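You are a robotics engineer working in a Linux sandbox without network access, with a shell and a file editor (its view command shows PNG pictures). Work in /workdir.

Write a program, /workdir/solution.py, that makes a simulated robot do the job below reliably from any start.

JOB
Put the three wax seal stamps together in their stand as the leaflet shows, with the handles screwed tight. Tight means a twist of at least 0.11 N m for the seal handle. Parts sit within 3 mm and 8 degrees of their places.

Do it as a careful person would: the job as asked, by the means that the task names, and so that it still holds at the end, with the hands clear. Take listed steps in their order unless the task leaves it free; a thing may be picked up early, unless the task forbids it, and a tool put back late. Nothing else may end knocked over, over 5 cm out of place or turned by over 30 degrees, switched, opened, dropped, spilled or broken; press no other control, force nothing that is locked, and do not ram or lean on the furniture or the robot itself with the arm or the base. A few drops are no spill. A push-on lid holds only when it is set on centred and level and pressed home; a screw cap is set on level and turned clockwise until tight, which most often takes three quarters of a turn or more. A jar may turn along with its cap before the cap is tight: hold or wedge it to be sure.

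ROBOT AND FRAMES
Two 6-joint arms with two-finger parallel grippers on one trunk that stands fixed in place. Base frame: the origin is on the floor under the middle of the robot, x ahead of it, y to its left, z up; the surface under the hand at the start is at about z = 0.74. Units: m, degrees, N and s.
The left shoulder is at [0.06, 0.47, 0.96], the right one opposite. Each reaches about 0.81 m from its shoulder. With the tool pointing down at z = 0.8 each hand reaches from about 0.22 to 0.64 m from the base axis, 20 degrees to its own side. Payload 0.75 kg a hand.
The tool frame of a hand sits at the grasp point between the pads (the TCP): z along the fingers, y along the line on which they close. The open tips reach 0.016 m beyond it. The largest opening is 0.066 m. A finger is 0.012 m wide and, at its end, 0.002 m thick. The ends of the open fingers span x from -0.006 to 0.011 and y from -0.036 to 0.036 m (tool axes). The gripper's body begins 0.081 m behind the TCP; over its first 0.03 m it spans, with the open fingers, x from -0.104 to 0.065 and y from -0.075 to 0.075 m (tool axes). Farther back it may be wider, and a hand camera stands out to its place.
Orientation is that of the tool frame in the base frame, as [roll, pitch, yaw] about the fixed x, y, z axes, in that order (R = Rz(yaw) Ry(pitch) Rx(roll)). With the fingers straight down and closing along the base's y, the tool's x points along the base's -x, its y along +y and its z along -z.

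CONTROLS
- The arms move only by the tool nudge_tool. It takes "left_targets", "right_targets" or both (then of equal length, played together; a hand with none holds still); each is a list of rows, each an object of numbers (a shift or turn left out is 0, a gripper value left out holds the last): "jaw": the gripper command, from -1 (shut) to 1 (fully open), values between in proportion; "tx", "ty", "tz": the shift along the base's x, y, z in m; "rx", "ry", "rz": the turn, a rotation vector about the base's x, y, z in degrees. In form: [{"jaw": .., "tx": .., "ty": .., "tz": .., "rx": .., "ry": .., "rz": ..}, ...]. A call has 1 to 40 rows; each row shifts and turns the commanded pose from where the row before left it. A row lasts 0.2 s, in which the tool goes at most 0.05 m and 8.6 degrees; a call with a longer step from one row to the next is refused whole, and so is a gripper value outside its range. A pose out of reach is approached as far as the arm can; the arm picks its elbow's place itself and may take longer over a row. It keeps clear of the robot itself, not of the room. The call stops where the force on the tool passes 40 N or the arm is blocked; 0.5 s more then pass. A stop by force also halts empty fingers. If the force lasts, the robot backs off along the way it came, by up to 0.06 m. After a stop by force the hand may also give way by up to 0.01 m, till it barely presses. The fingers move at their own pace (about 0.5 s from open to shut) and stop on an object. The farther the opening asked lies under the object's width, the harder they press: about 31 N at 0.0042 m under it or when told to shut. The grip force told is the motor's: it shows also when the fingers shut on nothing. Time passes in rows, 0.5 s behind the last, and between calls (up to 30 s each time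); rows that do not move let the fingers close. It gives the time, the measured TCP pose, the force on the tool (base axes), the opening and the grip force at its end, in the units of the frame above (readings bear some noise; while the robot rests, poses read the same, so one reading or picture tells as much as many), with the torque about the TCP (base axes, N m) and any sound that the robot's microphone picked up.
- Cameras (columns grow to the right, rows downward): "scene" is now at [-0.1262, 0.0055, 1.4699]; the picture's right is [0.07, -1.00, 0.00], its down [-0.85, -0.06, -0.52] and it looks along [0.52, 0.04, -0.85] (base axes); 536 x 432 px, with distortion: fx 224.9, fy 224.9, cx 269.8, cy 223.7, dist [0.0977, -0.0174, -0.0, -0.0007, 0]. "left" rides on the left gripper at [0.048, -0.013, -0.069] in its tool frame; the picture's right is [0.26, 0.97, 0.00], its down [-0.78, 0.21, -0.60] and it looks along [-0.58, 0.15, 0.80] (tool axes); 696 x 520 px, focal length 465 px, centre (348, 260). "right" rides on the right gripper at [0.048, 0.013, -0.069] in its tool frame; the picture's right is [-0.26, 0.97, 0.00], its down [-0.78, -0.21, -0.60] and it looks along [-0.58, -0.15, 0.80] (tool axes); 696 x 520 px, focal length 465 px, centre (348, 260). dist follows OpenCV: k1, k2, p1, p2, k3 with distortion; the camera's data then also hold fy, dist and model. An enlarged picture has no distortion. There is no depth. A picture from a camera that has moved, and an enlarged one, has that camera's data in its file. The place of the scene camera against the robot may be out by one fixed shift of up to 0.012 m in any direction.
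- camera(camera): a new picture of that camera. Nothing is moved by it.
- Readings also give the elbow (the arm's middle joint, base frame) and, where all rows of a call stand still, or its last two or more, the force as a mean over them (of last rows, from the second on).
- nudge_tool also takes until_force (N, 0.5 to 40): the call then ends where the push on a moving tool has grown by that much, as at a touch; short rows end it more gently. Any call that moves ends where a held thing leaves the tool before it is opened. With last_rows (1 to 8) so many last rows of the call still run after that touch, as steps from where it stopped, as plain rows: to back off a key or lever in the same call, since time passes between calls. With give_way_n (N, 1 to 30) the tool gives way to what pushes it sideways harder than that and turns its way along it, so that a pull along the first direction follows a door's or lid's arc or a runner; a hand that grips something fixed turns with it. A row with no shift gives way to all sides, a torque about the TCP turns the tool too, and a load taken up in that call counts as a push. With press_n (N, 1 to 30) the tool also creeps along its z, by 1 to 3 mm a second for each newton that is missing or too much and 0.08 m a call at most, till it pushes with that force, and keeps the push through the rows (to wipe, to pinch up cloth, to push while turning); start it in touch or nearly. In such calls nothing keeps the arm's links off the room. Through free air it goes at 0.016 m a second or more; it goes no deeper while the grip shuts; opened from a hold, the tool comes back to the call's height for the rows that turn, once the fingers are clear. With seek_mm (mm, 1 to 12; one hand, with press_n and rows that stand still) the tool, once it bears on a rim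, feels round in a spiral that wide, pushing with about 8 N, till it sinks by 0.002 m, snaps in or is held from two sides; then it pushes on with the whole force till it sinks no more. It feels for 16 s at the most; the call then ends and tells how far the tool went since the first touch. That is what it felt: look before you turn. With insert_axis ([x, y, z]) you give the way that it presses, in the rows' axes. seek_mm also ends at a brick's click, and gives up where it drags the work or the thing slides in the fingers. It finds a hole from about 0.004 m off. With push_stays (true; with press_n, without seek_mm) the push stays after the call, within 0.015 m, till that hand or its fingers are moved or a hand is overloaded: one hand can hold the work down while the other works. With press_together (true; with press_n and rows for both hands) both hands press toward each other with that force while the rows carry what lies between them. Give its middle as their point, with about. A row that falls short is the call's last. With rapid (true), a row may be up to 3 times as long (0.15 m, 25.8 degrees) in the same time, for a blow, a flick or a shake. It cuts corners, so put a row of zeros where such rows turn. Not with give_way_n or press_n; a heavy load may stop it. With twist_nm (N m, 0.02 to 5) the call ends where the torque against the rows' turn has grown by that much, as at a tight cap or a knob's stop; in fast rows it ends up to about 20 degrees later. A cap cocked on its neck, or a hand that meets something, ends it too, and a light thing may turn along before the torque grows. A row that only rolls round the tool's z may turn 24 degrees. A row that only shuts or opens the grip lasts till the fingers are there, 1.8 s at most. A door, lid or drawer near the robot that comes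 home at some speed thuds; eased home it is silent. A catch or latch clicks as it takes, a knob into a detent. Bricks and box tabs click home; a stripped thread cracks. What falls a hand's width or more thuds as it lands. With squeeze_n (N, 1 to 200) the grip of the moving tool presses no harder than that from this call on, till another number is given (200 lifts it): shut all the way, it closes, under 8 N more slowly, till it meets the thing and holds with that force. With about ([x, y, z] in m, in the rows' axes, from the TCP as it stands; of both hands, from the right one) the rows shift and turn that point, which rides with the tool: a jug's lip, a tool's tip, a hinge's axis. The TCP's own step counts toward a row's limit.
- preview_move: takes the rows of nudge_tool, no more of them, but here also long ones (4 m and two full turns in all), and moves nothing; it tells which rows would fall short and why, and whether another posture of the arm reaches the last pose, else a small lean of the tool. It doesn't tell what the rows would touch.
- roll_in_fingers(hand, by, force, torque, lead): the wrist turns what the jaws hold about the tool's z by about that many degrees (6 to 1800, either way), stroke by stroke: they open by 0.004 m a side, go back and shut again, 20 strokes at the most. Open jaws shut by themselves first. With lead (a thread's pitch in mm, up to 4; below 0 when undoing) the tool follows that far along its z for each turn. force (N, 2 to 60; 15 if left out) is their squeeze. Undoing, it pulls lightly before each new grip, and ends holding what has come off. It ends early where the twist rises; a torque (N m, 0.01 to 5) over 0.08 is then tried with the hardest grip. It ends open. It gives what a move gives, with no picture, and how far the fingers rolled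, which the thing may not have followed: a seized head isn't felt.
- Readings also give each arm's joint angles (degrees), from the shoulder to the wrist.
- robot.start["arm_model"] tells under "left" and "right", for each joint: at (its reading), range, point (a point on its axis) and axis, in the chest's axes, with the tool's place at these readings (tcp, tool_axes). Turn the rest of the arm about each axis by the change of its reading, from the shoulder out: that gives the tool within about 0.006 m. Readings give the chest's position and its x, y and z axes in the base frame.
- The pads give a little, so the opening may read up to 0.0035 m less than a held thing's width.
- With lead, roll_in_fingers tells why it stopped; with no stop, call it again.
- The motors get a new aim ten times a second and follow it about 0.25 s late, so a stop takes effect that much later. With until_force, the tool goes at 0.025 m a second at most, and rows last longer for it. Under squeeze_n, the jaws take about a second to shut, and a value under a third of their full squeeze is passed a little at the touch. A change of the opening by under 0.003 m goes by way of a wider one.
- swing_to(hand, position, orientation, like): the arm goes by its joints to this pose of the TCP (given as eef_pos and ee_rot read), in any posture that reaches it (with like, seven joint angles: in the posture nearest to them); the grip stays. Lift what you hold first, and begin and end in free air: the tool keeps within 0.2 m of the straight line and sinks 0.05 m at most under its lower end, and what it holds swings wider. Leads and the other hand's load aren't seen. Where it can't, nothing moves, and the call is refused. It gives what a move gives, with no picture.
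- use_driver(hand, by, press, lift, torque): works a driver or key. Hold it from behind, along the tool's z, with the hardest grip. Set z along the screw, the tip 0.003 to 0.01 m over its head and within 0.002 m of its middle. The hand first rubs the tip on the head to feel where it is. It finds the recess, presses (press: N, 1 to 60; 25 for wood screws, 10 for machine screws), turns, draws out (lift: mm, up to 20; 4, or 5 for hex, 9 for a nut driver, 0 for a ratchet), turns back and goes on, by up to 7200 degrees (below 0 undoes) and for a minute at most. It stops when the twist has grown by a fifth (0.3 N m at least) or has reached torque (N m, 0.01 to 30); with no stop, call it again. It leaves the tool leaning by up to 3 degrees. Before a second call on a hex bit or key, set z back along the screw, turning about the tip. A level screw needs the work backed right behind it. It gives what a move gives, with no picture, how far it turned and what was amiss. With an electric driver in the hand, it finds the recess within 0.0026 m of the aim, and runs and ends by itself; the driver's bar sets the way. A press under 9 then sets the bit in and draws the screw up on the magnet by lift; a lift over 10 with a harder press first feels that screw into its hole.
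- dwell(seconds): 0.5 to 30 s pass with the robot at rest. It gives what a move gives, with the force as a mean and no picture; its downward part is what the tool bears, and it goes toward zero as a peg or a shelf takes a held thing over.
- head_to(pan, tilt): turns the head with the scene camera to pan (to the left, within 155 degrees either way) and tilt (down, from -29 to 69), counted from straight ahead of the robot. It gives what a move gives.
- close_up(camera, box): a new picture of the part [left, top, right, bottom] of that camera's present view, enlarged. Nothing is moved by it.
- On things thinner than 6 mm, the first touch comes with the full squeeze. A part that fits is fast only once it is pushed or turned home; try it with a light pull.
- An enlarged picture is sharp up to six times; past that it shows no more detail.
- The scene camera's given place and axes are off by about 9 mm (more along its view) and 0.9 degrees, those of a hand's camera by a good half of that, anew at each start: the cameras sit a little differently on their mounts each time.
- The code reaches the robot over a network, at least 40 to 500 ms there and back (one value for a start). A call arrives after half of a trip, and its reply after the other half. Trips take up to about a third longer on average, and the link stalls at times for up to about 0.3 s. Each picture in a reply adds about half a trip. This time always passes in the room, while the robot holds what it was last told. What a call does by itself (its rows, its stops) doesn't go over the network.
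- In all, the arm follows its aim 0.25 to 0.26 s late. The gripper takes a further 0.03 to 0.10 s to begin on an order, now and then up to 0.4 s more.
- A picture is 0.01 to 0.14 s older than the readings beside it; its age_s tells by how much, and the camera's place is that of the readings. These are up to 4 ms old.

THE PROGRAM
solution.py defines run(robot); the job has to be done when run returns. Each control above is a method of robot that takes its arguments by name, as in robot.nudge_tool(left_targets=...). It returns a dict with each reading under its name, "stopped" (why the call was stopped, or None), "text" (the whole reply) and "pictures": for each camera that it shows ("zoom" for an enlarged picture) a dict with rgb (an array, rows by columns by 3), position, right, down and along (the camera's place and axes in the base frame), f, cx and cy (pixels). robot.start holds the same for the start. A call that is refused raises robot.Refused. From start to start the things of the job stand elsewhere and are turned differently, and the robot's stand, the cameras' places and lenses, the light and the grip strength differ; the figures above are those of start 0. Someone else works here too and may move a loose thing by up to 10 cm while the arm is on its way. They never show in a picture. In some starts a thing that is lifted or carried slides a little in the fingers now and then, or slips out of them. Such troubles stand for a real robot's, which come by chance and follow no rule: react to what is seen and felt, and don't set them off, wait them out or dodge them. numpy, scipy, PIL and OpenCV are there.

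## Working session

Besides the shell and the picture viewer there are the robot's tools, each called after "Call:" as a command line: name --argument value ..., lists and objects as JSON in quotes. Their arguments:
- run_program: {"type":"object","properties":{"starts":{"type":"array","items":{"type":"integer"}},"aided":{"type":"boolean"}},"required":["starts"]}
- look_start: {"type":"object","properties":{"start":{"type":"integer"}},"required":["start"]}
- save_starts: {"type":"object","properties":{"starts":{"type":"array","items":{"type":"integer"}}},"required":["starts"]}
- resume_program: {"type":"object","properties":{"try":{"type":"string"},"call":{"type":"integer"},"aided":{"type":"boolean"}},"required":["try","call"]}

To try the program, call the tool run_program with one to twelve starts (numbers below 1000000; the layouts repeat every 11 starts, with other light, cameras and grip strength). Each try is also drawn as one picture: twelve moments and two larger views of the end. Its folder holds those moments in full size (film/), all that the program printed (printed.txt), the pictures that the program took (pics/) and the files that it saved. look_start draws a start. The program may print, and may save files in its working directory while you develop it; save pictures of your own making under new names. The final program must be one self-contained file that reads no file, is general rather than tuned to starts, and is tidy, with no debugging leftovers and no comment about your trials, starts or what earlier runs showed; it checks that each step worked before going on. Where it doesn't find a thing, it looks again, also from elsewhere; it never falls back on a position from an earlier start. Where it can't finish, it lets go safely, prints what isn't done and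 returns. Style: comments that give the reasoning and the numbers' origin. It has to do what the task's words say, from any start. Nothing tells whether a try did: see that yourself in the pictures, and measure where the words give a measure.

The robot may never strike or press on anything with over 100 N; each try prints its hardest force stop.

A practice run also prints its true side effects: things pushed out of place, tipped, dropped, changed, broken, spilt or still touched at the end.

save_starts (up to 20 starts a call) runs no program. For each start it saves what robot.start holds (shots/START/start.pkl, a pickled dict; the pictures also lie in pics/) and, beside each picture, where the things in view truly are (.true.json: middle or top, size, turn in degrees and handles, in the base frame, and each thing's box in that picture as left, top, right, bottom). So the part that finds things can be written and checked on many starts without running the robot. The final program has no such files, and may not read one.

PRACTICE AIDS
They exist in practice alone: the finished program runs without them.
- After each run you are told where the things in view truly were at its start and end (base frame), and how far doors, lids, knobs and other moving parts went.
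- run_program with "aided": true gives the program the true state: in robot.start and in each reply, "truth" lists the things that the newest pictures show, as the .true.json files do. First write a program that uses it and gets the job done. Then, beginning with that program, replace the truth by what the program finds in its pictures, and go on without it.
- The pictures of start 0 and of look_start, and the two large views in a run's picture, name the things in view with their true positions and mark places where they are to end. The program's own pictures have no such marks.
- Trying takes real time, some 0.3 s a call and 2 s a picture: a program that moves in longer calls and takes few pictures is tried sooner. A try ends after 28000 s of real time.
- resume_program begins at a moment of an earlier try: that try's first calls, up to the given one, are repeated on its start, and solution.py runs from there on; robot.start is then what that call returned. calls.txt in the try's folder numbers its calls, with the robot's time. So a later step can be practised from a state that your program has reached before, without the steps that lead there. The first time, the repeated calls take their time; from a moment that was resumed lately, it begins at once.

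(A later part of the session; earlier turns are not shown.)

```bash
cd /workdir && cat src/c_things.py src/f_world.py src/g_find.py
```

```text
# ---------------------------------------------------------------- the things of the job
# Sizes are in mm, measured in enlarged pictures. Each thing's frame stands in the middle of its
# underside, z up its axis. The stand's x points away from its label, that is, away from the robot.

TABLE = 0.74
BOARD_TOP, STAND_TOP, POCKET_FLOOR = 9 * MM, 22 * MM, 16 * MM
BOSS, STUD = 21 * MM, 42 * MM   # heights on a die: where the collar comes to rest, and the stud's tip
COLLAR_LENGTH = 13 * MM


def hexagon(across_flats):
    return circle(across_flats / np.sqrt(3), 6) @ rz(np.pi / 2)[:2, :2].T


def grown(polygon, by):
    side = unit(np.roll(polygon, -1, 0) - polygon)
    after = np.c_[side[:, 1], -side[:, 0]]
    before = np.roll(after, 1, 0)
    return polygon + by * (after + before) / (1 + np.sum(after * before, 1))[:, None]


def slab(length, width, low, high, rounding=0, at=(0, 0)):
    """An obstacle: an upright prism with rounded corners, as its middle, half sizes and corner radius."""
    return np.array([*at, (low + high) / 2, length / 2, width / 2, (high - low) / 2, rounding]) * MM


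def post(radius, low, high, at=(0, 0)):
    return slab(2 * radius, 2 * radius, low, high, radius, at)


class Kind:
    """How a thing looks, what room it takes, how it can come to rest, and where it is gripped.

    `rests` pairs each way of lying on a level surface with the turn after which it looks the same;
    a die fits its pocket again after the turn `period`.
    Parts are gripped on a round stretch, `grip` up their axis, where they are `width` thick, by fingers
    that lean up to `slant` against that axis. Let go with a tilt of `sway`, a part rights itself.
    """

    def __init__(self, name, shape, solids, rests=((np.eye(3), 0),), tint=None, period=0,
                 grip=0, width=0, slant=180, sway=0):
        self.name, self.shape, self.solids, self.tint = name, shape, np.array(solids), tint
        self.period, self.grip, self.width = period * DEG, grip * MM, width * MM
        self.slant, self.sway = slant * DEG, sway * DEG
        self.middle = (shape.points.min(0) + shape.points.max(0)) / 2
        self.rests = [(self.resting(R), repeat) for R, repeat in rests]

    def resting(self, R):
        """Its pose when turned by R, with its middle over the origin and its lowest point at height 0."""
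        return pose(R, np.r_[-(R @ self.middle)[:2], -(self.shape.points @ R[2]).min()])


def die_kind(name, outline, period, base):
    shape = (Shape().block([ring(outline * MM, z * MM) for z in (0.2, 11.8)])
             .turned([(8, 11.8), (8, 20.9)]).turned([(4, 20.9), (4, 40.3), (3.1, 42)]))
    # It may stand, lean on an edge, or lie on a face (90 degrees) or on the stud's tip (about 106).
    ways = [(22, side) for side in range(0, period, min(45, period // 2))]
    ways += [(98, side) for side in range(0, period, 90)]
    rests = [(np.eye(3), period * DEG)] + [(ry(tilt * DEG) @ rz(side * DEG), 360 * DEG) for tilt, side in ways]
    kind = Kind(f"{name} die", shape, [base, post(8, 12, 21), post(4, 21, 42)], rests, "gold", period,
                grip=32, width=8, slant=95, sway=20)
    kind.outline = outline * MM
    return kind


def handle_kind(colour, tint):
    profile = [(8.75, 0), (8.75, 10.5), (7.3, 20), (13.75, 42), (13.75, 63), (13.2, 65), (8.4, 69.5), (4.6, 72)]
    shape = Shape().turned(profile[:3]).mark(ring(circle(4.3 * MM), 0), -UP).turned(profile[2:], creases=False)
    return Kind(f"{colour} handle", shape, [post(9, 0, 28), post(13.75, 28, 72)],
                [(np.eye(3), 0), (ry(86 * DEG), 360 * DEG)], tint, grip=50, width=27.5)


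def collar_kind():
    hole = circle(4.5 * MM)
    shape = Shape().turned([(9, 0), (9, 13)]).mark(ring(hole, COLLAR_LENGTH), UP).mark(ring(hole, 0), -UP)
    return Kind("collar", shape, [post(9, 0, 13)], [(np.eye(3), 0), (ry(90 * DEG), 180 * DEG)],
                grip=10.3, width=18, sway=24)


# The leaflet's three stamps, from left to right: the pocket's place along the stand, the die and the handle.
STAMPS = [(60 * MM, die_kind("square", rectangle(24, 24), 90, slab(24, 24, 0, 12)), handle_kind("red", "red")),
          (0.0, die_kind("hexagonal", hexagon(25.6), 60, post(14.8, 0, 12)), handle_kind("teal", "teal")),
          (-60 * MM, die_kind("oblong", rectangle(19, 34), 180, slab(19, 34, 0, 12)), handle_kind("yellow", "gold"))]


def stand_kind():
    # The rounded top edges show 0.9 mm below the top. A pocket is 0.6 mm wider all round than its
    # die, and has a lead-in of 1.6 mm.
    shape = Shape().block([ring(rectangle(64, 196) * MM, z * MM) for z in (0, 21.1)])
    for y, die, _ in STAMPS:
        wall = grown(die.outline, 0.6 * MM) + [0, y]
        shape.sink(ring(grown(wall, 1.6 * MM), 21.9 * MM), ring(wall, 20.3 * MM), ring(wall, POCKET_FLOOR))
    label = np.array([[-32.2, y, z] for y, z in ((40.1, 7.8), (-40.1, 7.8), (-40.1, 19), (40.1, 19))])
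    shape.mark(label * MM, np.array([-1, 0, 0]))
    corner_blocks = [slab(82, 34, 0, 8, at=(0, y)) for y in (90, -90)]
    return Kind("stand", shape, [slab(64, 196, 0, 22)] + corner_blocks)


def board_kind():
    pegs = [(35, 225), (5, 165), (-55, 165), (60, -165), (-20, -225), (-55, -165)]
    shape = Shape().block([ring(rectangle(200, 530) * MM, z) for z in (0, BOARD_TOP)])
    return Kind("board", shape, [slab(200, 530, 0, 9)] + [post(3.5, 9, 17, peg) for peg in pegs])


def leaflet_kind():
    shape = Shape().block([ring(rectangle(1, 420) * MM, z * MM) for z in (0, 306)])
    frame = np.array([(-0.6, y, z) for y, z in ((202, 8), (-202, 8), (-202, 280), (202, 280))])
    shape.mark(frame * MM, np.array([-1, 0, 0]))
    return Kind("leaflet", shape, [slab(4, 420, 0, 306)], [(ry(29.5 * DEG), 0)])


STAND, BOARD, LEAFLET, COLLAR = stand_kind(), board_kind(), leaflet_kind(), collar_kind()
BOARD_FROM_STAND = pose(p=(-25 * MM, 0, -BOARD_TOP))


# ---------------------------------------------------------------- the hand, in the tool frame

FINGERTIP = 16.8 * MM


def finger_shape(opening):
    """Both fingers, as far back as the hand's camera sees them."""
    shape = Shape()
    for side in (1, -1):
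        rings = []
        for z, (x0, x1), (y0, y1) in ((-25 * MM, (-16.6, 16.4), (4.06, 20.4)), (FINGERTIP, (-1.7, 8.3), (0, 1.6))):
            corners = np.array([(x1, y0), (x1, y1), (x0, y1), (x0, y0)]) * MM + [0, opening / 2]
            rings.append(ring((corners * [1, side])[::side], z))
        shape.block(rings)
    real = (shape.points[shape.edges[:, :2], 2] > 0).any(1)   # the cut at the back is no edge
    shape.edges, shape.crease, shape.owner, shape.mouth = (
        a[real] for a in (shape.edges, shape.crease, shape.owner, shape.mouth))
    return shape


def finger_mask(opening):
    """Both fingers at full length and a little too large, to keep their edges out of other things' fits."""
    sections = np.array([(-60, -30, 30, 4, 34), (-25, -18, 18, 3.3, 21.5), (17.6, -2.5, 9.1, -0.5, 2.4)]) * MM
    shape = Shape()
    for side in (1, -1):
        rings = [ring(((np.array([(x1, y0), (x1, y1), (x0, y1), (x0, y0)]) + [0, opening / 2]) * [1, side])[::side], z)
                 for z, x0, x1, y0, y1 in sections]
        shape.block(rings[:2]).block(rings[1:])
    return shape


# ---------------------------------------------------------------- things and sightings

class Thing:
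    """Something whose pose is believed relative to its base: the table, another thing, or an arm."""

    def __init__(self, belief, kind):
        self.belief, self.kind, self.shape = belief, kind, kind.shape
        self.base, self.found, self.failed_grips = None, False, []

    def __str__(self):
        return self.kind.name

    def put(self, base, T, doubt):
        self.base, self.found = base, True
        self.belief.put(self, T, doubt)

    @property
    def loose(self):
        return self.found and self.base is None

    @property
    def local(self):
        return self.belief.value[self]

    def pose(self, values=None):
        values = values or self.belief.value
        if self.base is None:
            return shifted(values[self], UP * values["table"])
        return self.base.pose(values) @ values[self]


class Shot:
    """A picture, with its camera's pose as a function of what is believed."""

    def __init__(self, view, camera, arm=None):
        self.view, self.camera, self.arm = view, camera, arm


class World:
    """The robot's cameras and what they have shown."""

    def __init__(self, robot):
        self.link, self.belief = Link(robot), Belief()
        self.stand, self.board, self.leaflet = (Thing(self.belief, kind) for kind in (STAND, BOARD, LEAFLET))
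        self.dies = [Thing(self.belief, die) for _, die, _ in STAMPS]
        self.collars = [Thing(self.belief, COLLAR) for _ in STAMPS]
        self.handles = [Thing(self.belief, handle) for _, _, handle in STAMPS]
        self.parts = self.dies + self.collars + self.handles
        self.arms = [Arm(self.link, self.belief, name) for name in ("left", "right")]
        self.belief.put("table", [TABLE], np.array([[(3 * MM) ** 2]]))
        self.belief.put("scene", np.eye(4), covariance(8 * MM, 0.7 * DEG))
        for arm in self.arms:
            told = View(robot.start["pictures"][arm.name]).told
            arm.told_mount = inv(forward(arm.shoulder, arm.q)) @ told
            self.belief.put((arm.name, "mount"), arm.told_mount, covariance(5 * MM, 0.4 * DEG))

    @property
    def things(self):
        """All whose place is known."""
        return [thing for thing in [self.stand, self.board, self.leaflet] + self.parts if thing.found]

    @property
    def table(self):
        return float(self.belief.value["table"][0])

    def picture(self, camera, zoom=1):
        if zoom == 1:
            return View(self.link.call("camera", camera=camera)["pictures"][camera])
        middle = np.array(self.link.robot.start["pictures"][camera]["rgb"].shape[1::-1]) / 2
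        box = np.r_[middle * (1 - 1 / zoom), middle * (1 + 1 / zoom)].astype(int).tolist()
        return View(self.link.call("close_up", camera=camera, box=box)["pictures"]["zoom"])

    def overlook(self, points):
        """The scene camera's sharpest view of all these points, from as many enlargements as that takes."""
        whole = self.link.call("camera", camera="scene")["pictures"]["scene"]
        axes = np.array([whole["right"], whole["down"], whole["along"]])
        lens = np.array([[whole["f"], 0, whole["cx"]], [0, whole.get("fy", whole["f"]), whole["cy"]], [0, 0, 1]])
        pixels = cv2.projectPoints((points - whole["position"]) @ axes.T, np.zeros(3), np.zeros(3), lens,
                                   np.array(whole.get("dist", [0] * 5), float))[0][:, 0]
        size = np.array(whole["rgb"].shape[1::-1])
        tile = np.ceil(size / 6)
        low, high = pixels.min(0).clip(0, size), pixels.max(0).clip(0, size)
        counts = np.ceil((high - low) / (tile - 4)).astype(int).clip(1)
        pictures = []
        for k in np.ndindex(*counts):
            corner = ((low + high - tile) / 2 + (k - (counts - 1) / 2) * (tile - 4)).clip(0, size - tile)
            box = np.r_[corner, corner + tile].astype(int).tolist()
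            pictures.append(self.link.call("close_up", camera="scene", box=box)["pictures"]["zoom"])
        view = View(stitched(pictures))
        return Shot(view, lambda values: view.told @ values["scene"])

    def find_mount(self, arm):
        """Finds where the hand's camera truly sits, from its view of the fingers at two openings."""
        sights = []
        for width in (50 * MM, 14 * MM):
            Move(arm).open(width).run()
            sights.append((self.picture(arm.name), finger_shape(arm.width)))

        def relation(values):
            return inv(values[arm.name, "mount"])

        T, _, S = self.belief.expect(relation)
        view, shape = sights[0]
        found = max((view.slide(shape, shifted(T, UP * depth * MM), 90, blur=6) for depth in range(-12, 13, 4)),
                    key=lambda found: found[0])[1]
        fit = fit_pose(sights, pose(T[:3, :3], found[:3, 3]), np.linalg.inv(S), (16, 12, 8, 6, 4, 3, 2, 1.5, 1.5),
                       expected=T)
        if fit.support > 0.4:
            self.belief.learn(relation, fit.shift, fit.doubt)
        return fit.support > 0.4

    def shoot(self, arm, zoom=1):
        """A picture from a hand's camera."""
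        view = self.picture(arm.name, zoom)
        q = inverse(arm.shoulder, view.told @ inv(arm.told_mount))
        # The arm's error is taken to change once its joints have gone some 20 degrees, or 5 at the shoulder.
        gone = norm((q - arm.last_seen) / np.array([10, 10, 20, 40, 20, 40]) / DEG)
        self.belief.fade((arm.name, "wander"), np.exp(-0.03 - gone), arm.WANDER)
        arm.last_seen = q
        return Shot(view, lambda v: forward(arm.shoulder, q + arm.error(v)) @ v[arm.name, "mount"], arm)

    def relation(self, shot, thing):
        if shot.arm is not None and thing.base is shot.arm:
            return lambda values: inv(values[shot.arm.name, "mount"]) @ values[thing]
        return lambda values: inv(shot.camera(values)) @ thing.pose(values)

    def in_front(self, shot, thing):
        """The shapes that may hide some of the thing, with their poses in the camera's frame."""
        values, view = self.belief.value, shot.view
        pixels = view.project(apply(self.relation(shot, thing)(values), thing.shape.points))
        low, high = pixels.min(0), pixels.max(0)
        others = []
        for other in self.things:
            if other is not thing and other is not self.leaflet:
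                T = self.relation(shot, other)(values)
                points = apply(T, other.shape.points)
                pixels = view.project(points)
                if points[:, 2].max() > 0 and (pixels.max(0) > low).all() and (pixels.min(0) < high).all():
                    others.append((other.shape, T))
        return others + self.fingers(shot)

    def fingers(self, shot):
        back = inv(shot.camera(self.belief.value))
        return [(finger_mask(arm.width), back @ arm.pose()) for arm in self.arms if arm is shot.arm or not arm.parked]

    def fit(self, shot, thing, tries):
        """Fits the thing to the shot, searching a little more widely than its place is in doubt."""
        T, _, known = self.belief.expect(self.relation(shot, thing))
        view, others = shot.view, self.in_front(shot, thing)
        points = view.outline(thing.shape, T, others, spacing=8)[0]
        if len(points) < 6:
            return Fit(T)
        middle = points.mean(0)
        S = known + covariance(1.5 * MM, 1.5 * DEG, about=middle - T[:3, 3])
        starts = [T]
        if tries:
            # Poses are drawn that differ in all but their place in the picture, which the slide finds.
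            H = view.jacobian(np.array([middle, middle]), np.eye(2), T[:3, 3])
            reach = 3.5 * np.sqrt(np.linalg.eigvalsh(H @ S @ H.T)[-1]) + 3
            gain = S @ H.T @ np.linalg.inv(H @ S @ H.T + 0.01 * np.eye(2))
            draws = np.random.default_rng(0).standard_normal((tries, 6)) @ np.linalg.cholesky(S).T
            on_thing, found = apply(inv(T), middle), []
            for d in np.vstack([np.zeros(6), draws]):
                d = d - gain @ H @ d
                score, slid = view.slide(thing.shape, nudged(T, d), reach, others, blur=3)
                ray = unit(apply(slid, on_thing))
                start = nudged(T, d + gain @ (view.project(ray) - view.project(middle)))
                here = apply(start, on_thing)
                found.append((score, shifted(start, ray * norm(here) - here)))
            starts += [start for _, start in sorted(found, key=lambda f: -f[0])[:2 + tries // 16]]
        fits = [fit_pose([(view, thing.shape)], start, np.linalg.inv(S), others=others, expected=T) for start in starts]
        for fit in fits:
            fit.doubt = fit.doubt + self.slack(thing.kind, T, middle)
            fit.surprise = float(fit.shift @ np.linalg.solve(known + fit.doubt, fit.shift))
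        return max(fits, key=lambda fit: fit.support - 0.002 * fit.surprise)

    @staticmethod
    def slack(kind, T, middle):
        """What no number of edge points takes from a fit's doubt. Bevels and gloss make a part look up to
        1 % larger or smaller, that is, nearer or farther. A round part's spin doesn't show at all."""
        side, turn, depth = (0.12 * MM, 0.5 * DEG, 0.008) if kind.width else (0.3 * MM, 0.25 * DEG, 0.0025)
        doubt = covariance(side, turn, about=middle - T[:3, 3])
        doubt[:3, :3] += np.outer(depth * middle, depth * middle)
        return doubt + covariance(0, [0, 0, 1], T[:3, :3]) * bool(kind.width and not kind.period)

    def see(self, shot, thing, least=0.3, tries=16):
        """Learns from the shot where the thing is. False if it isn't where it may be, None if that is out of sight."""
        fit = self.fit(shot, thing, tries)
        # A few edges far from where they should be are another thing's: a handle's foot looks like a collar.
        if fit.support < least or fit.count < (100 if fit.surprise > 25 else 20):
            return False if fit.count >= 50 and fit.support < least / 2 else None
        if fit.surprise > 12:   # beyond chance: the thing has been nudged, or the arm has given
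            self.belief.loosen(thing, covariance(0.7 * MM, 0.4 * DEG))
            if shot.arm:
                self.belief.loosen((shot.arm.name, "wander"), Arm.WANDER)
        self.belief.learn(self.relation(shot, thing), fit.shift, fit.doubt)
        return True


# ---------------------------------------------------------------- finding things whose place is unknown

WORK_AREA = np.array([[0.22, -0.42], [0.78, 0.48]])   # the table, as far as the hands can work on it


def beyond(thing, point):
    """How far a point lies outside the stand or the board, seen from above; below 0 inside."""
    return float((np.abs(apply(inv(thing.pose()), point)[:2]) - thing.kind.solids[0, 3:5]).max())


def peaks(image, radius, least, most):
    """Pixels of the highest local maxima."""
    v, u = np.nonzero((image >= cv2.dilate(image, np.ones((2 * radius + 1,) * 2))) & (image > least))
    found = []
    for k in np.argsort(-image[v, u]):
        if len(found) < most and all(np.hypot(u[k] - a, v[k] - b) > radius for a, b in found):
            found.append((u[k], v[k]))
    return np.array(found, float)


class Sighting:
    """A way to explain a patch of a picture: a kind of thing in a pose, standing level or not."""

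    def __init__(self, kind, T, level, score):
        self.kind, self.T, self.level, self.score = kind, T, level, score
        self.middle = apply(T, kind.middle)


class Search:
    """Goes through one shot for things, trying each in every way that it may rest."""

    def __init__(self, world, shot):
        self.world, self.shot, self.view = world, shot, shot.view
        self.tints = {name: self.view.tint(name) for name in ("red", "teal", "gold")}
        self.grey = np.percentile(self.view.tone[::4, ::4, 2], 25)
        self.take_stock()

    def take_stock(self):
        """Notes where the camera is, and what the known things account for in the picture."""
        world, view = self.world, self.view
        self.camera, self.table = self.shot.camera(world.belief.value), world.table
        self.back = inv(self.camera)
        self.known = {thing: (thing.shape, self.back @ thing.pose()) for thing in world.things}
        for fingers in world.fingers(self.shot):
            view.free[view.silhouette(*fingers)] = 0
        self.explained = np.zeros_like(view.free)
        for shape, T in self.known.values():
            for u, v in view.outline(shape, T, spacing=1.5)[1].round().astype(int).tolist():
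                cv2.circle(self.explained, (u, v), 2, 1, -1)

    def on_level(self, pixel, z):
        ray = np.concatenate([(pixel - self.view.centre) / self.view.f, np.ones_like(pixel[..., :1])], -1)
        ray = ray @ self.camera[:3, :3].T
        return self.camera[:3, 3] + ray * (z - self.camera[2, 3]) / np.minimum(ray[..., 2:], -1e-3)

    def rested(self, kind, rest, pixel):
        """The resting pose moved to where its middle shows at that pixel, on whatever surface is there."""
        height = apply(rest, kind.middle)[2]
        level = self.table + (BOARD_TOP if kind is STAND else 0)
        if kind.width:
            for thing, top in ((self.world.board, BOARD_TOP), (self.world.stand, BOARD_TOP + STAND_TOP)):
                # On top its middle can't overhang, and below it can't reach into the edge.
                on, below = (beyond(thing, self.on_level(pixel, z + height)) for z in (self.table + top, level))
                if on < 0 or on < 9 * MM - below:
                    level = self.table + top
        return shifted(rest, np.r_[self.on_level(pixel, level + height)[:2], level])

    def doubt(self, kind, T, level, shift):
        tilt = 0.3 * DEG if level else 8 * DEG
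        sure = level and not (kind.width and abs(beyond(self.world.board, T[:3, 3])) < 12 * MM)
        return covariance([shift, shift, 0.3 * MM if sure else 4 * MM], [tilt, tilt, 15 * DEG],
                          about=T[:3, :3] @ kind.middle)

    def fitted(self, kind, T, level):
        view, turn = self.view, np.kron(np.eye(2), self.back[:3, :3])
        others = [known for thing, known in self.known.items() if thing is not self.world.leaflet
                  and (not thing.kind.width or norm(thing.pose()[:3, 3] - T[:3, 3]) < 0.15)]
        prior = np.linalg.inv(turn @ self.doubt(kind, T, level, 20 * MM) @ turn.T)
        T = fit_pose([(view, kind.shape)], self.back @ T, prior, (4, 3, 2, 1.5, 1.2), others).T
        # Only edges that nothing else explains speak for it; the rest of its outline counts as chance.
        whole = view.outline(kind.shape, T, clip=not kind.width)[1]
        _, pixels, normals = view.outline(kind.shape, T, others)
        own = self.explained[tuple(pixels.round().astype(int).T[::-1])] == 0
        if own.sum() < 10:
            return Sighting(kind, self.camera @ T, level, 0.0)

        def share(points):   # lines that fall together, as on a rim seen edge on, count once
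            return 1 / np.exp(-np.sum((points[:, None] - whole) ** 2, 2) / 6).sum(1).clip(1)

        strength = view.match(pixels[own], normals[own], 1.2)[1]
        score = 0.2 + (strength - 0.2) @ share(pixels[own]) / share(whole).sum()
        if kind.width:
            inside, edge, around = (view.silhouette(kind.shape, T, grow) for grow in (0, 2, 5))
            if kind.tint:   # it has to fill its colour's patch
                score *= self.tints[kind.tint][inside].mean() * (1 - self.tints[kind.tint][around & ~edge].mean())
            else:           # steel mirrors wood on its sides, but its top is grey; wood lies 0.25 above that
                score *= np.clip((self.grey + 0.28 - np.percentile(view.tone[inside, 2], 20)) / 0.14, 0.3, 1)
                score *= 1 - sum(tint[inside].mean() for tint in self.tints.values())
        return Sighting(kind, self.camera @ T, level, score * (1 if level else 0.85))

    def slid(self, kind, rest, pixel, reach):
        score, T = self.view.slide(kind.shape, self.back @ self.rested(kind, rest, pixel), reach)
        return score, rest, self.view.project(apply(T, kind.middle))

    def sightings(self, kind, pixel, reach, yaws=None):
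        """The best few poses of such a thing within `reach` pixels of that one."""
        found = []
        for number, (rest, repeat) in enumerate(kind.rests):
            slid = [self.slid(kind, pose(rz(yaw)) @ rest, pixel, reach)
                    for yaw in (np.arange(0, max(repeat - DEG, DEG), 15 * DEG) if yaws is None else yaws)]
            for score, turned, at in sorted(slid, key=lambda s: -s[0])[:2]:
                if score > 0.3:
                    at = self.slid(kind, turned, at, reach / 2)[2]   # again, as it is seen from there
                    found.append(self.fitted(kind, self.rested(kind, turned, at), number == 0))
        return found

    def accept(self, thing, sighting):
        T = sighting.T
        if sighting.level:   # the fit has given a little where nothing can
            rest = pose(rz(heading(T[:3, 0]))) @ thing.kind.rests[0][0]
            T = self.rested(thing.kind, rest, self.view.project(apply(self.back, sighting.middle)))
        elif thing.kind is COLLAR and T[:3, 2] @ (T[:3, 3] - self.world.board.pose()[:3, 3]) < 0:
            # Its ends look alike. If it has tipped off the board, its top is the one that points away.
            T = T @ pose(ry(np.pi), UP * COLLAR_LENGTH)
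        thing.put(None, shifted(T, -UP * self.table), self.doubt(thing.kind, T, sighting.level, 0.05))
        thing.found = bool(self.world.see(self.shot, thing, least=0.2, tries=0))
        self.take_stock()
        return thing.found

    def large(self, thing, xs):
        """Looks for the stand or the leaflet, which face the robot."""
        height = apply(thing.kind.rests[0][0], thing.kind.middle)[2]
        sightings = []
        for x, y in itertools.product(xs, (-0.15, 0, 0.15)):
            pixel = self.view.project(apply(self.back, (x, y, self.table + height)))
            sightings += self.sightings(thing.kind, pixel, 120, np.arange(-24, 25, 2) * DEG)
        best = max(sightings, key=lambda s: s.score, default=None)
        if best and best.score > 0.35:
            self.accept(thing, best)

    def open_ground(self):
        """The pixels where a lost part may show: over the work area, and not on a known part or the leaflet."""
        width, height = self.view.width, self.view.height
        coarse = np.dstack(np.meshgrid(np.arange(0, width, 4), np.arange(0, height, 4))) + 1.5
        places = self.on_level(coarse, self.table + 0.02)[..., :2]
        inside = ((places > WORK_AREA[0]) & (places < WORK_AREA[1])).all(2)
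        ground = inside.repeat(4, 0).repeat(4, 1)[:height, :width] & (self.view.free > 0)
        for thing, known in self.known.items():
            if thing.kind.width or thing is self.world.leaflet:
                ground &= ~self.view.silhouette(*known)
        return ground

    def parts(self):
        """Looks for the parts whose place is unknown; the coloured ones first, as they may hide a collar."""
        distance = norm(self.on_level(self.view.centre, self.table) - self.camera[:3, 3])
        radius = int(np.clip(9 * MM * self.view.f / distance, 8, 40))   # a collar's, in pixels
        for tint in ("red", "teal", "gold", None):
            lost = [part for part in self.world.parts if not part.found and part.kind.tint == tint]
            if not lost:
                continue
            if tint:
                patches = cv2.GaussianBlur(self.tints[tint], (0, 0), radius)
                seeds = peaks(patches * self.open_ground(), 2 * radius, 0.3, 8)
            else:
                seeds = peaks(self.view.roundness(radius) * self.open_ground(), radius, 0.02, 40)
            sightings = [sighting for kind in dict.fromkeys(part.kind for part in lost) for seed in seeds
                         for sighting in self.sightings(kind, seed, (2.5 if tint else 1.6) * radius)]
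            while sightings:
                best = sightings.pop(int(np.argmax([sighting.score for sighting in sightings])))
                part = next((part for part in lost if part.kind is best.kind and not part.found), None)
                if part and best.score > 0.2 and self.accept(part, best):
                    gaps = [norm(sighting.middle - best.middle) for sighting in sightings]
                    sightings = [s if gap > 45 * MM else self.fitted(s.kind, s.T, s.level)
                                 for s, gap in zip(sightings, gaps) if gap > 16 * MM]
```

```bash
cd /workdir && cat exp/hook.py exp/x_slip.py tools/lg.sh; ls runs/028_start36 | head -20; cat runs/028_start36/printed.txt | tail -30
```

```text
# ======== dev hooks
import pickle, time, traceback, io, functools
np.set_printoptions(suppress=True,linewidth=200,precision=2)
U=np.r_[[1e3]*3,[1/DEG]*3]
LOG=[]; NP=[0]; NC=[0]; NPIC=[0]; NOW=[0.0]; OUT=open('dbg.txt','w'); JOB=[None]; TRUTH={}; RESUME=None; SEAT=[None]; NT=[0]; CAP=10
class Enough(Exception): pass
def say(*a): print('[%d %.0fs]'%(NC[0],NOW[0]),*a,file=OUT,flush=True)
def slim(r):
    r=dict(r); r['pictures']={k:{a:b for a,b in p.items() if a!='rgb'} for k,p in r.get('pictures',{}).items()}; return r
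_call=Link.call
def call(self,name,**k):
    try: r=_call(self,name,**k)
    except Exception as e: say('REFUSED',name,e); raise
    NC[0]+=1; NOW[0]=r.get('time',NOW[0]); NPIC[0]+=len(r.get('pictures',{}))
    if NOW[0]>2600: raise Enough()
    if 'truth' in r: TRUTH['now']=r['truth']
    j=JOB[0]
    LOG.append((name,k,slim(r),time.time(),[(a.aim,a.error(),a.q) for a in j.arms] if j else None))
    if r.get('stopped'): say('STOP',r['stopped'])
    for x in r:
        if 'out of reach' in x: say('REACH',r[x])
    for l in r['text'].split('\n'):
        if any(w in l.lower() for w in('sound','heard','click','thud','crack')): say('TEXT',l)
    return r
Link.call=call
NAMES={'square seal die':'square die','hexagonal seal die':'hexagonal die','oblong seal die':'oblong die','seal collar':'collar','seal handle':'handle','seal stand':'stand'}
def truth_of(thing):
    c=apply(thing.pose(),thing.kind.middle)
    ts=[t for t in TRUTH.get('now',[]) if NAMES.get(t['name'],'?') in thing.kind.name]
    return min(ts,key=lambda t:norm(np.array(t['centre'])-c),default=None)
def versus(thing):
    t=truth_of(thing)
    if t is None or thing.kind is STAND: return ''
    return 'err %s tilt %.0f/%s yaw %.0f/%s'%(((apply(thing.pose(),thing.kind.middle)-t['centre'])*1e3).round(1),lean_of(thing.pose())/DEG,t.get('tilt'),heading(thing.pose()[:3,0])/DEG,t.get('yaw'))
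def overlay(view,shape,Ts,others):
    im=(255*(view.rgb/255.)**.7).astype(np.uint8)
    for T,col in zip(Ts,((255,0,255),(0,255,0))):
        for u,v in view.outline(shape,T,others,spacing=5)[1].round().astype(int): im[v:v+1,u:u+2]=col
    return im
_fit=World.fit
def fit(self,shot,thing,*a,**k):
    T,_,S=self.belief.expect(self.relation(shot,thing)); t=time.process_time()
    f=_fit(self,shot,thing,*a,**k); NP[0]+=1
    C=shot.camera(self.belief.value)
    self.last='#%d %s %s sup %.2f n %d sur %.1f d %s %.1fs'%(NP[0],shot.arm.name[0] if shot.arm else 's',thing,f.support,f.count,f.surprise,(change(C@f.T,C@T)*U).round(1),time.process_time()-t)
    if f.count and (shot.arm or f.support<.4) and (thing is not self.stand or f.support<.5 or f.surprise>12): cv2.imwrite('fit%03d.jpg'%NP[0],overlay(shot.view,thing.shape,(T,f.T),self.in_front(shot,thing))[...,::-1],[1,85])
    return f
World.fit=fit
_see=World.see
def see(self,shot,thing,*a,**k):
    r=_see(self,shot,thing,*a,**k); say('    see',r,self.last,versus(thing) if r else ''); return r
World.see=see
def desc(arm):
    T=arm.pose(); az=heading(-np.cross(UP,T[:3,1])); lean=np.arctan2(T[:3,2]@[np.cos(az),np.sin(az),0],-T[2,2])
    return '%s %s az%.0f l%.0f bend%.0f w%.1f F%s M%s'%(arm.name[0],(T[:3,3]*1e3).round(1),az/DEG,lean/DEG,(arm.q[2]-CRANK)/DEG,arm.width*1e3,np.array(arm.reading('wrist_force')).round(0),np.array(arm.reading('torque')))
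def show(x):
    if isinstance(x,Arm): return x.name
    if isinstance(x,Thing): return str(x)
    if isinstance(x,Seat): return 'seat '+x.kind.name
    if isinstance(x,Plan): return 'plan %s %s t%.0f direct %s hold %.0f %.1f'%(x.part,x.part.pose()[:3,3].round(3).tolist(),lean_of(x.part.pose())/DEG,x.direct,x.spare*1e3,x.rise*1e3)
    if isinstance(x,float): return '%.4f'%x
    return str(x) if isinstance(x,(bool,int,str,type(None))) else '.'
def traced(cls,name):
    f=getattr(cls,name)
    @functools.wraps(f)
    def g(self,*a,**k):
        t=time.process_time(); n0=NC[0]
        if name=='insert': SEAT[0]=a[1]
        if name=='recover':
            NT[0]+=1
            if NT[0]>CAP: raise Enough()
        if name in('screw','insert','set_down','lay_down','recover','inspect','survey','search','transfer'): say(name,*map(show,a))
        try: r=f(self,*a,**k)
        except (Trouble,Halted) as e: say(' ',name,'RAISED',e); raise
        arm=next((x for x in (self,)+a if isinstance(x,Arm)),None)
        extra=''
        if name in('trim','sink','lower','jiggle') and arm.load and SEAT[0] and SEAT[0].base:
            extra='foot %s it %d'%(((arm.load.pose()[:3,3]-SEAT[0].mouth())*1e3).round(2),NC[0]-n0); tr=truth_of(arm.load); extra+=' truth %s'%(tr and (tr['centre'],tr.get('tilt')),)
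        if name=='is_filled': extra='%s off %s'%(a[1].part,(change(a[1].part.local,a[1].local)*U).round(1))
        say(' ',name,'->',show(r),desc(arm) if arm else '',extra,'cpu %.1f'%(time.process_time()-t)); return r
    setattr(cls,name,g)
for n in 'next_move transfer reach_for pick lower set_down lay_down insert screw recover inspect is_filled survey search take_post withdraw'.split(): traced(Job,n)
traced(Arm,'trim'); traced(Arm,'sink'); traced(Arm,'jiggle')
_tight=Job.is_tight
def is_tight(seat,tw):
    r=_tight(seat,tw); t=truth_of(seat.part); a=next(a for a in JOB[0].arms if not a.parked)
    say('  stroke %.0f'%(seat.turned/DEG),np.array(tw[-1:]),r,t and (t['centre'],t.get('yaw'))); return r
Job.is_tight=staticmethod(is_tight)
class Pk(pickle.Pickler):
    def persistent_id(s,x):
        if isinstance(x,type) and globals().get(x.__name__) is x and x.__name__!='Rotation': return ('g',x.__name__)
        if isinstance(x,Kind): return ('k',x.name)
        if isinstance(x,Shape): return ('s',next(k.name for k in KINDS() if k.shape is x))
        if x is JOB[0].world.link.robot: return ('r','')
def KINDS(): return [STAND,BOARD,LEAFLET,COLLAR]+[k for s in STAMPS for k in s[1:]]
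def load(path,robot):
    class Up(pickle.Unpickler):
        def persistent_load(s,p):
            if p[0]=='g': return globals()[p[1]]
            if p[0]=='r': return robot
            k=next(k for k in KINDS() if k.name==p[1]); return k if p[0]=='k' else k.shape
    return Up(open(path,'rb')).load()
def checkpoint(job):
    r=job.world.link.reading; job.world.link.reading=slim(r)
    Pk(open('state%04d.pkl'%NC[0],'wb')).dump(job); job.world.link.reading=r
for n in('next_move','screw'):
    def g(self,*a,_f=getattr(Job,n)):
        checkpoint(self); pickle.dump(LOG,open('log.pkl','wb')); return _f(self,*a)
    setattr(Job,n,g)
_init=Job.__init__
def init(self,robot):
    if RESUME:
        d='/workdir/runs/%s/'%RESUME[0]
        class R:
            start=pickle.load(open(d+'start.pkl','rb'))
            def __getattr__(s,n): return getattr(robot,n)
        r=R(); vars(self).update(vars(load(d+'state%04d.pkl'%RESUME[1],r))); NC[0]=RESUME[1]; self.begin=lambda:None
        pickle.dump(r.start,open('start.pkl','wb'))
    else:
        _init(self,robot); pickle.dump(robot.start,open('start.pkl','wb'))
    JOB[0]=self
Job.__init__=init
Job.__getstate__=lambda s:{k:v for k,v in vars(s).items() if k!='begin'}
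_run=run
def run(robot):
    try: _run(robot)
    except Enough: print('ENOUGH')
    except Exception: say(traceback.format_exc()); print('EXC',traceback.format_exc()[-300:])
    finally: pickle.dump(LOG,open('log.pkl','wb')); print('sim %.0f s, %d calls, %d pictures, cpu %.0f'%(NOW[0],NC[0],NPIC[0],time.process_time()))

# ---- injected drops
RNG=[None]; LEFT=[3]; PSLIP=.3
_travel=Job.travel
def travel(self,arm,goal):
    if RNG[0] is None: RNG[0]=np.random.default_rng(int(abs(np.sum(self.world.link.robot.start['left_joint angles']))*10))
    if arm.load and LEFT[0] and RNG[0].random()<PSLIP:
        LEFT[0]-=1; arm.parked=False
        way=np.vstack(Room(self.world).add_hand(self.other(arm)).route(arm,goal)); n=int(RNG[0].choice([0,len(way),RNG[0].integers(len(way)),RNG[0].integers(len(way))]))
        if n: arm.go(way[:n])
        say('INJECT drop of',arm.load,'at',arm.load.pose()[:3,3].round(3),n,len(way))
        Move(arm).open(arm.width+8*MM).wait(3).run(); Move(arm).shut().run()
        arm.synced=False; raise Halted('injected: the held thing left the tool')
    return _travel(self,arm,goal)
Job.travel=travel
#!/bin/bash
# tools/lg.sh RUN FROM TO : compact log by call number
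awk -v a=${2:-0} -v b=${3:-99999} '{n=substr($1,2)+0; if (n>=a && n<=b) print}' /workdir/runs/$1/dbg.txt | grep -v -E 'take_post|next_move ->|transfer ->|search|release ->|insert ->|pick ->' | sed -E 's/ cpu [0-9.]+$//; s/ +/ /g; s/ [0-9.]+s( |$)/ /; s/ tilt 0\/0//; s/see True //; s/sup /s/; s/hexagonal/hex/; s/ \]/]/g; s/\[ /[/g; s/-0\. /0 /g; s/\. / /g' 
calls.txt
dbg.txt
film
film.png
fit014.jpg
fit016.jpg
fit018.jpg
fit020.jpg
fit021.jpg
fit022.jpg
fit024.jpg
fit035.jpg
fit038.jpg
fit041.jpg
fit072.jpg
fit074.jpg
fit075.jpg
fit086.jpg
fit088.jpg
fit089.jpg
Trouble: injected: the held thing left the tool.
Trouble: the square die isn't in the fingers.
Trouble: the square die is out of reach.
Trouble: the square die is out of reach.
Trouble: injected: the held thing left the tool.
Trouble: the hexagonal die isn't where it was.
Trouble: the square die isn't in the fingers.
Trouble: the square die isn't in the fingers.
Trouble: the square die isn't in the fingers.
Not done: square die, collar, red handle
sim 1088 s, 558 calls, 230 pictures, cpu 165
```

```bash
cd /workdir && grep -n -E 'INJECT|RAISED|transfer plan|recover|set_down|lay_down' runs/028_start36/dbg.txt | cut -c1-200 | head -60
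```

```text
28:[36 61s] transfer plan square die [0.617, -0.268, 0.749] t0 direct True hold 16 0.0
35:[45 82s] INJECT drop of square die at [ 0.58 -0.03  0.83] 15 21
36:[47 84s]   transfer RAISED injected: the held thing left the tool
37:[47 84s] recover seat square die
54:[64 92s]   recover -> None   cpu 3.6
56:[64 92s] transfer plan square die [0.571, -0.071, 0.789] t115 direct False hold 7 2.5
64:[67 107s] transfer plan square die [0.573, -0.07, 0.786] t115 direct False hold 7 5.0
70:[74 124s]   pick RAISED the square die isn't in the fingers
71:[74 124s]   transfer RAISED the square die isn't in the fingers
72:[74 124s] recover seat square die
89:[89 132s]   recover -> None   cpu 3.4
90:[89 132s]   next_move RAISED the square die is out of reach
91:[89 132s] recover seat square die
108:[102 132s]   recover -> None   cpu 4.1
109:[102 132s]   next_move RAISED the square die is out of reach
110:[102 132s] recover seat square die
127:[115 132s]   recover -> None   cpu 3.4
129:[115 132s] transfer plan oblong die [0.492, 0.23, 0.745] t0 direct True hold 16 0.0
136:[124 174s] INJECT drop of oblong die at [0.42 0.15 0.77] 4 10
137:[126 178s]   transfer RAISED injected: the held thing left the tool
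138:[126 178s] recover seat oblong die
155:[143 185s]   recover -> None   cpu 6.5
157:[143 185s] transfer plan oblong die [0.416, 0.15, 0.74] t0 direct True hold 16 0.0
184:[175 252s] transfer plan hexagonal die [0.565, -0.251, 0.747] t0 direct True hold 16 0.0
186:[178 259s]   reach_for RAISED the hexagonal die isn't where it was
187:[178 259s]   pick RAISED the hexagonal die isn't where it was
188:[178 259s]   transfer RAISED the hexagonal die isn't where it was
189:[178 259s] recover seat hexagonal die
205:[193 265s]   recover -> None   cpu 4.4
207:[193 265s] transfer plan hexagonal die [0.557, -0.165, 0.747] t0 direct True hold 16 0.0
235:[220 322s] transfer plan square die [0.527, -0.048, 0.759] t92 direct False hold 7 5.0
241:[228 339s]   pick RAISED the square die isn't in the fingers
242:[228 339s]   transfer RAISED the square die isn't in the fingers
243:[228 339s] recover seat collar
262:[246 358s]   recover -> None   cpu 4.8
264:[246 358s] transfer plan square die [0.529, -0.047, 0.76] t103 direct False hold 7 5.0
270:[254 382s]   pick RAISED the square die isn't in the fingers
271:[254 382s]   transfer RAISED the square die isn't in the fingers
272:[254 382s] recover seat collar
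291:[272 400s]   recover -> None   cpu 6.0
293:[272 400s] transfer plan square die [0.53, -0.046, 0.76] t103 direct False hold 7 5.0
301:[275 419s] transfer plan square die [0.529, -0.045, 0.759] t104 direct False hold 7 5.0
307:[283 439s]   pick RAISED the square die isn't in the fingers
308:[283 439s]   transfer RAISED the square die isn't in the fingers
309:[283 439s] recover seat collar
329:[301 457s]   recover -> None   cpu 6.9
331:[301 457s] transfer plan collar [0.482, 0.036, 0.747] t0 direct True hold 16 0.0
365:[330 519s] transfer plan collar [0.666, 0.118, 0.746] t0 direct True hold 16 0.0
395:[361 577s] transfer plan teal handle [0.553, 0.265, 0.737] t0 direct True hold 16 0.0
401:[371 597s] set_down left .
405:[376 604s]   set_down -> None l [345.  151.1 840.3] az-60 l16 bend102 w44.0 F[  8. -10.  -6.] M[-0.21 -0.16  0.05]  cpu 0.2
408:[376 604s] transfer plan teal handle [0.352, 0.14, 0.737] t0 direct True hold 16 0.0
514:[466 853s] transfer plan yellow handle [0.384, -0.002, 0.737] t0 direct True hold 16 0.0
```

```bash
cd /workdir && tools/lg.sh 028_start36 45 92 | grep -v -E ' s (collar|.*handle|oblong die|hex die|stand)' | cut -c1-190; echo ...; tools/lg.sh 028_start36 220 302 | grep -v -E ' s (collar|.*handle|oblong die|hex die|stand)' | cut -c1-190
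```

```text
[45 82s] INJECT drop of square die at [0.58 -0.03 0.83] 15 21
[47 84s] transfer RAISED injected: the held thing left the tool
[47 84s] recover seat square die
[51 92s] inspect seat square die
[51 92s] inspect -> None 
[51 92s] survey
[64 92s] #34 s square die s0.62 n 101 sur 0.5 d [1 -0.1 -0.9 0.4 -1 0.3] err [-2.4 -4.6 1.6] tilt 115/115 yaw 42/49.0
[64 92s] survey -> None 
[64 92s] recover -> None 
[64 92s] transfer plan square die [0.571, -0.071, 0.789] t115 direct False hold 7 2.5
[67 107s] #35 r square die s0.76 n 205 sur 6.3 d [0.2 1.2 -4.6 1.7 2.7 -0.3] err [-0.9 -2.6 -1.1] tilt 115/115 yaw 47/49.0
[67 107s] #36 r stand s0.73 n 473 sur 1.9 d [-1 0.6 -0.8 -0.2 -0.1 0.1] 
[67 107s] see None #37 r collar s0.00 n 0 sur 0.0 d [0 0 0 0 0 0.] 
[67 107s] reach_for -> False r [528.2 -132 812.5] az58 l61 bend91 w15.0 F[2 1 5.] M[-0.27 0.08 -0.07] 
[67 107s] transfer plan square die [0.573, -0.07, 0.786] t115 direct False hold 7 5.0
[70 118s] #38 r square die s0.58 n 169 sur 1.6 d [-2.5 1.4 0 0 0.1 0.8] err [-2 -2 -0.7] tilt 115/115 yaw 48/49.0
[70 118s] #39 r stand s0.71 n 275 sur 7.4 d [-1.5 1.4 0.3 -0.4 0.4 0.] 
[70 118s] see None #40 r collar s0.00 n 0 sur 0.0 d [0 0 0 0 0 0.] 
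[72 121s] #41 r square die s0.69 n 260 sur 16.8 d [-0.8 1.8 -0.3 0.3 0.4 -1.5] err [-0.4 -3.1 -0.8] tilt 115/115 yaw 47/48.0
[73 123s] reach_for -> True r [548.4 -98.4 786.5] az-124 l-40 bend70 w15.0 F[14 6 -8.] M[0.02 0.26 0.14] 
[74 124s] pick RAISED the square die isn't in the fingers
[74 124s] transfer RAISED the square die isn't in the fingers
[74 124s] recover seat square die
[76 132s] inspect seat square die
[76 132s] inspect -> None 
[76 132s] survey
[89 132s] #51 s square die s0.62 n 98 sur 0.3 d [1.1 -0.1 -1.2 -0.3 -0.2 -0.4] err [2.2 -3.3 -3.1] tilt 92/90 yaw 113/30.0
[89 132s] survey -> None 
[89 132s] recover -> None 
[89 132s] next_move RAISED the square die is out of reach
[89 132s] recover seat square die
[89 132s] inspect seat square die
[89 132s] inspect -> None 
[89 132s] survey
...
[220 322s] #124 l hex die s0.55 n 287 sur 0.5 d [0.2 -0.5 -0.7 1.1 0.4 -0.] err [2.9 -4.5 -2.3] tilt 1/0 yaw -1/30.0
[220 322s] is_filled -> True hex die off [-0.2 0 0 0.1 0 -0.]
[220 322s] transfer plan square die [0.527, -0.048, 0.759] t92 direct False hold 7 5.0
[223 331s] #125 r square die s0.71 n 194 sur 3.4 d [0.6 2 -1.9 -0.4 0.1 -0.2] err [3 -2.1 -2.6] tilt 91/90 yaw 99/30.0
[223 331s] #126 r stand s0.73 n 134 sur 1.2 d [1 0.1 0.4 0.2 -0.2 -0.1] 
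[223 331s] see None #127 r collar s0.00 n 0 sur 0.0 d [0 0 0 0 0 0.] 
[225 335s] #128 r square die s0.69 n 132 sur 3.8 d [0.7 1.2 -0.4 -0.7 -0.4 0.1] err [1.5 -2.9 -3.2] tilt 91/90 yaw 103/30.0
[227 338s] reach_for -> True r [546.3 -79.2 778.7] az97 l30 bend35 w14.5 F[6 -1 13.] M[-0.32 0.01 0.02] 
[228 339s] pick RAISED the square die isn't in the fingers
[228 339s] transfer RAISED the square die isn't in the fingers
[228 339s] recover seat collar
[230 346s] inspect seat collar
[232 351s] #129 l stand s0.72 n 678 sur 5.2 d [1.4 1.5 2 -0.1 0 0.1] 
[232 351s] #130 l oblong die s0.65 n 239 sur 1.0 d [1 -0.6 -1.1 -0.2 -0.2 -0.7] err [0.8 -4.2 -3.] yaw -1/90.0
[232 351s] is_filled -> True oblong die off [-0.2 0 0 0 -0.1 -0.4]
[232 351s] inspect -> None 
[232 351s] survey
[246 358s] #138 s square die s0.61 n 112 sur 0.3 d [1 -0.1 -1.1 0.1 0.1 0.1] err [2.7 -3.8 -2.9] tilt 103/106 yaw 116/29.0
[246 358s] survey -> None 
[246 358s] recover -> None 
[246 358s] transfer plan square die [0.529, -0.047, 0.76] t103 direct False hold 7 5.0
[249 375s] #139 r square die s0.58 n 195 sur 2.3 d [-0.5 1.4 -0.2 1.3 0.9 1.7] err [2.8 -2.5 -3.3] tilt 104/106 yaw 118/29.0
[249 375s] #140 r stand s0.73 n 250 sur 1.2 d [0.5 -0.2 0 0.1 0.2 0.2] 
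[249 375s] see None #141 r collar s0.00 n 0 sur 0.0 d [0 0 0 0 0 0.] 
[251 378s] #142 r square die s0.57 n 165 sur 0.7 d [-0.1 0.1 0.6 0 0.4 0.3] err [2.5 -3.4 -3.1] tilt 104/106 yaw 118/30.0
[253 381s] reach_for -> True r [544.8 -75.6 774.5] az96 l25 bend31 w14.5 F[21 12 -3.] M[-0.05 0.32 0.09] 
[254 382s] pick RAISED the square die isn't in the fingers
[254 382s] transfer RAISED the square die isn't in the fingers
[254 382s] recover seat collar
[256 388s] inspect seat collar
[258 394s] #143 l stand s0.73 n 693 sur 1.7 d [-0.5 0.5 0.8 -0.1 0 0.] 
[258 394s] #144 l oblong die s0.66 n 238 sur 0.8 d [1 -0.5 -0.9 -0.1 -0.3 -0.2] err [1.6 -4.2 -2.8] yaw -1/90.0
[258 394s] is_filled -> True oblong die off [-0.3 -0.1 0 0 -0.1 -0.4]
[258 394s] inspect -> None 
[258 394s] survey
[272 400s] #152 s square die s0.62 n 110 sur 0.4 d [1.1 -0.1 -1.2 0.1 0.2 0.1] err [2.8 -3.7 -3.] tilt 103/106 yaw 117/30.0
[272 400s] survey -> None 
[272 400s] recover -> None 
[272 400s] transfer plan square die [0.53, -0.046, 0.76] t103 direct False hold 7 5.0
[275 419s] #153 r square die s0.68 n 165 sur 4.0 d [-2.8 0.7 -1.2 1.4 0.6 1.4] err [1.1 -2.7 -3.7] tilt 104/106 yaw 117/30.0
[275 419s] #154 r stand s0.73 n 74 sur 2.9 d [-0.7 0 -0.2 -0.1 -0.6 -0.2] 
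[275 419s] see None #155 r collar s0.00 n 0 sur 0.0 d [0 0 0 0 0 0.] 
[275 419s] reach_for -> False r [547.9 -92.2 814.8] az-85 l-20 bend32 w15.0 F[-3 -3 4.] M[-0.21 0.24 0.12] 
[275 419s] transfer plan square die [0.529, -0.045, 0.759] t104 direct False hold 7 5.0
[278 431s] #156 r square die s0.57 n 183 sur 1.1 d [1.4 0.8 0.4 0.5 0.6 0.6] err [3.1 -2.2 -3.7] tilt 105/106 yaw 118/30.0
[278 431s] #157 r stand s0.74 n 189 sur 2.1 d [0.9 0.2 0 0 0.1 0.2] 
[278 431s] see None #158 r collar s0.00 n 0 sur 0.0 d [0 0 0 0 0 0.] 
[280 434s] #159 r square die s0.58 n 155 sur 1.7 d [0.8 -0.2 0.9 0.1 0.3 -0.1] err [1.8 -3.2 -3.7] tilt 105/106 yaw 118/30.0
[282 437s] reach_for -> True r [546.8 -74.1 775.4] az97 l20 bend23 w14.0 F[-4 -6 12.] M[-0.32 0.04 -0.04] 
[283 439s] pick RAISED the square die isn't in the fingers
[283 439s] transfer RAISED the square die isn't in the fingers
[283 439s] recover seat collar
[285 445s] inspect seat collar
[287 451s] #160 l stand s0.73 n 668 sur 2.6 d [0.2 0.7 0.9 -0.1 0 0.1] 
[287 451s] #161 l oblong die s0.65 n 239 sur 0.8 d [1.1 -0.5 -0.9 -0.2 -0.3 -0.1] err [1.4 -3.6 -2.9] yaw -1/90.0
[287 451s] is_filled -> True oblong die off [-0.3 0 0 0 -0.1 -0.4]
[287 451s] inspect -> None 
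[287 451s] survey
[301 457s] #169 s square die s0.59 n 113 sur 0.3 d [1 -0.1 -1.1 0.2 0.2 0.1] err [2.6 -4.1 -3.] tilt 103/106 yaw 122/35.0
[301 457s] survey -> None 
[301 457s] recover -> None 
[301 457s] transfer plan collar [0.482, 0.036, 0.747] t0 direct True hold 16 0.0
```

```bash
cd /workdir && cat tools/mont.py; ls runs/028_start36/pics | wc -l; ls runs/028_start36/pics | sed -n 1,400p | tr '\n' ' ' | cut -c1-1500
```

```text
import sys, numpy as np
from PIL import Image, ImageDraw
def mont(fs,cols=3,scale=1.0,out='/workdir/pics/m.png',labels=None):
    ims=[Image.open(f).convert('RGB') if isinstance(f,str) else Image.fromarray(f) for f in fs]
    w=int(max(i.width for i in ims)*scale);h=int(max(i.height for i in ims)*scale)
    rows=(len(ims)+cols-1)//cols
    M=Image.new('RGB',(w*cols,h*rows))
    for k,i in enumerate(ims):
        j=i.resize((int(i.width*scale),int(i.height*scale)),Image.LANCZOS) if scale!=1 else i.copy()
        t=labels[k] if labels else (fs[k].split('/')[-1] if isinstance(fs[k],str) else str(k))
        d=ImageDraw.Draw(j); d.rectangle([0,0,6*len(t)+4,12],fill=(0,0,0)); d.text((2,0),t,fill=(255,255,0))
        M.paste(j,(k%cols*w,k//cols*h))
    M.save(out)
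if __name__=='__main__':
    mont(sys.argv[3:],int(sys.argv[1]),float(sys.argv[2]))
466
000_left.json 000_left.png 000_right.json 000_right.png 000_scene.json 000_scene.png 004_scene.json 004_scene.png 005_zoom.json 005_zoom.png 006_zoom.json 006_zoom.png 007_zoom.json 007_zoom.png 008_zoom.json 008_zoom.png 009_zoom.json 009_zoom.png 010_zoom.json 010_zoom.png 011_zoom.json 011_zoom.png 012_zoom.json 012_zoom.png 013_zoom.json 013_zoom.png 014_zoom.json 014_zoom.png 015_zoom.json 015_zoom.png 016_zoom.json 016_zoom.png 019_left.json 019_left.png 021_left.json 021_left.png 025_left.json 025_left.png 028_left.json 028_left.png 032_right.json 032_right.png 034_right.json 034_right.png 038_right.json 038_right.png 041_right.json 041_right.png 047_right.json 047_right.png 049_right.json 049_right.png 063_scene.json 063_scene.png 064_zoom.json 064_zoom.png 065_zoom.json 065_zoom.png 066_zoom.json 066_zoom.png 067_zoom.json 067_zoom.png 068_zoom.json 068_zoom.png 069_zoom.json 069_zoom.png 070_zoom.json 070_zoom.png 071_zoom.json 071_zoom.png 072_zoom.json 072_zoom.png 073_zoom.json 073_zoom.png 074_zoom.json 074_zoom.png 075_zoom.json 075_zoom.png 080_right.json 080_right.png 084_right.json 084_right.png 086_right.json 086_right.png 093_scene.json 093_scene.png 094_zoom.json 094_zoom.png 095_zoom.json 095_zoom.png 096_zoom.json 096_zoom.png 097_zoom.json 097_zoom.png 098_zoom.json 098_zoom.png 099_zoom.json 099_zoom.png 100_zoom.json 100_zoom.png 101_zoom.json 101_zoom.png 102_zoom.json 102_zoom.png 103_zoom.json 103_zoom.png 104_zoom.json 104_zoom.png 105_zoom.json 
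```

```bash
cd /workdir && R=runs/028_start36; python3 tools/mont.py 3 0.75 $R/fit038.jpg $R/fit041.jpg $R/fit125.jpg $R/fit128.jpg $R/fit139.jpg $R/fit142.jpg
```

```text
(no output)
```

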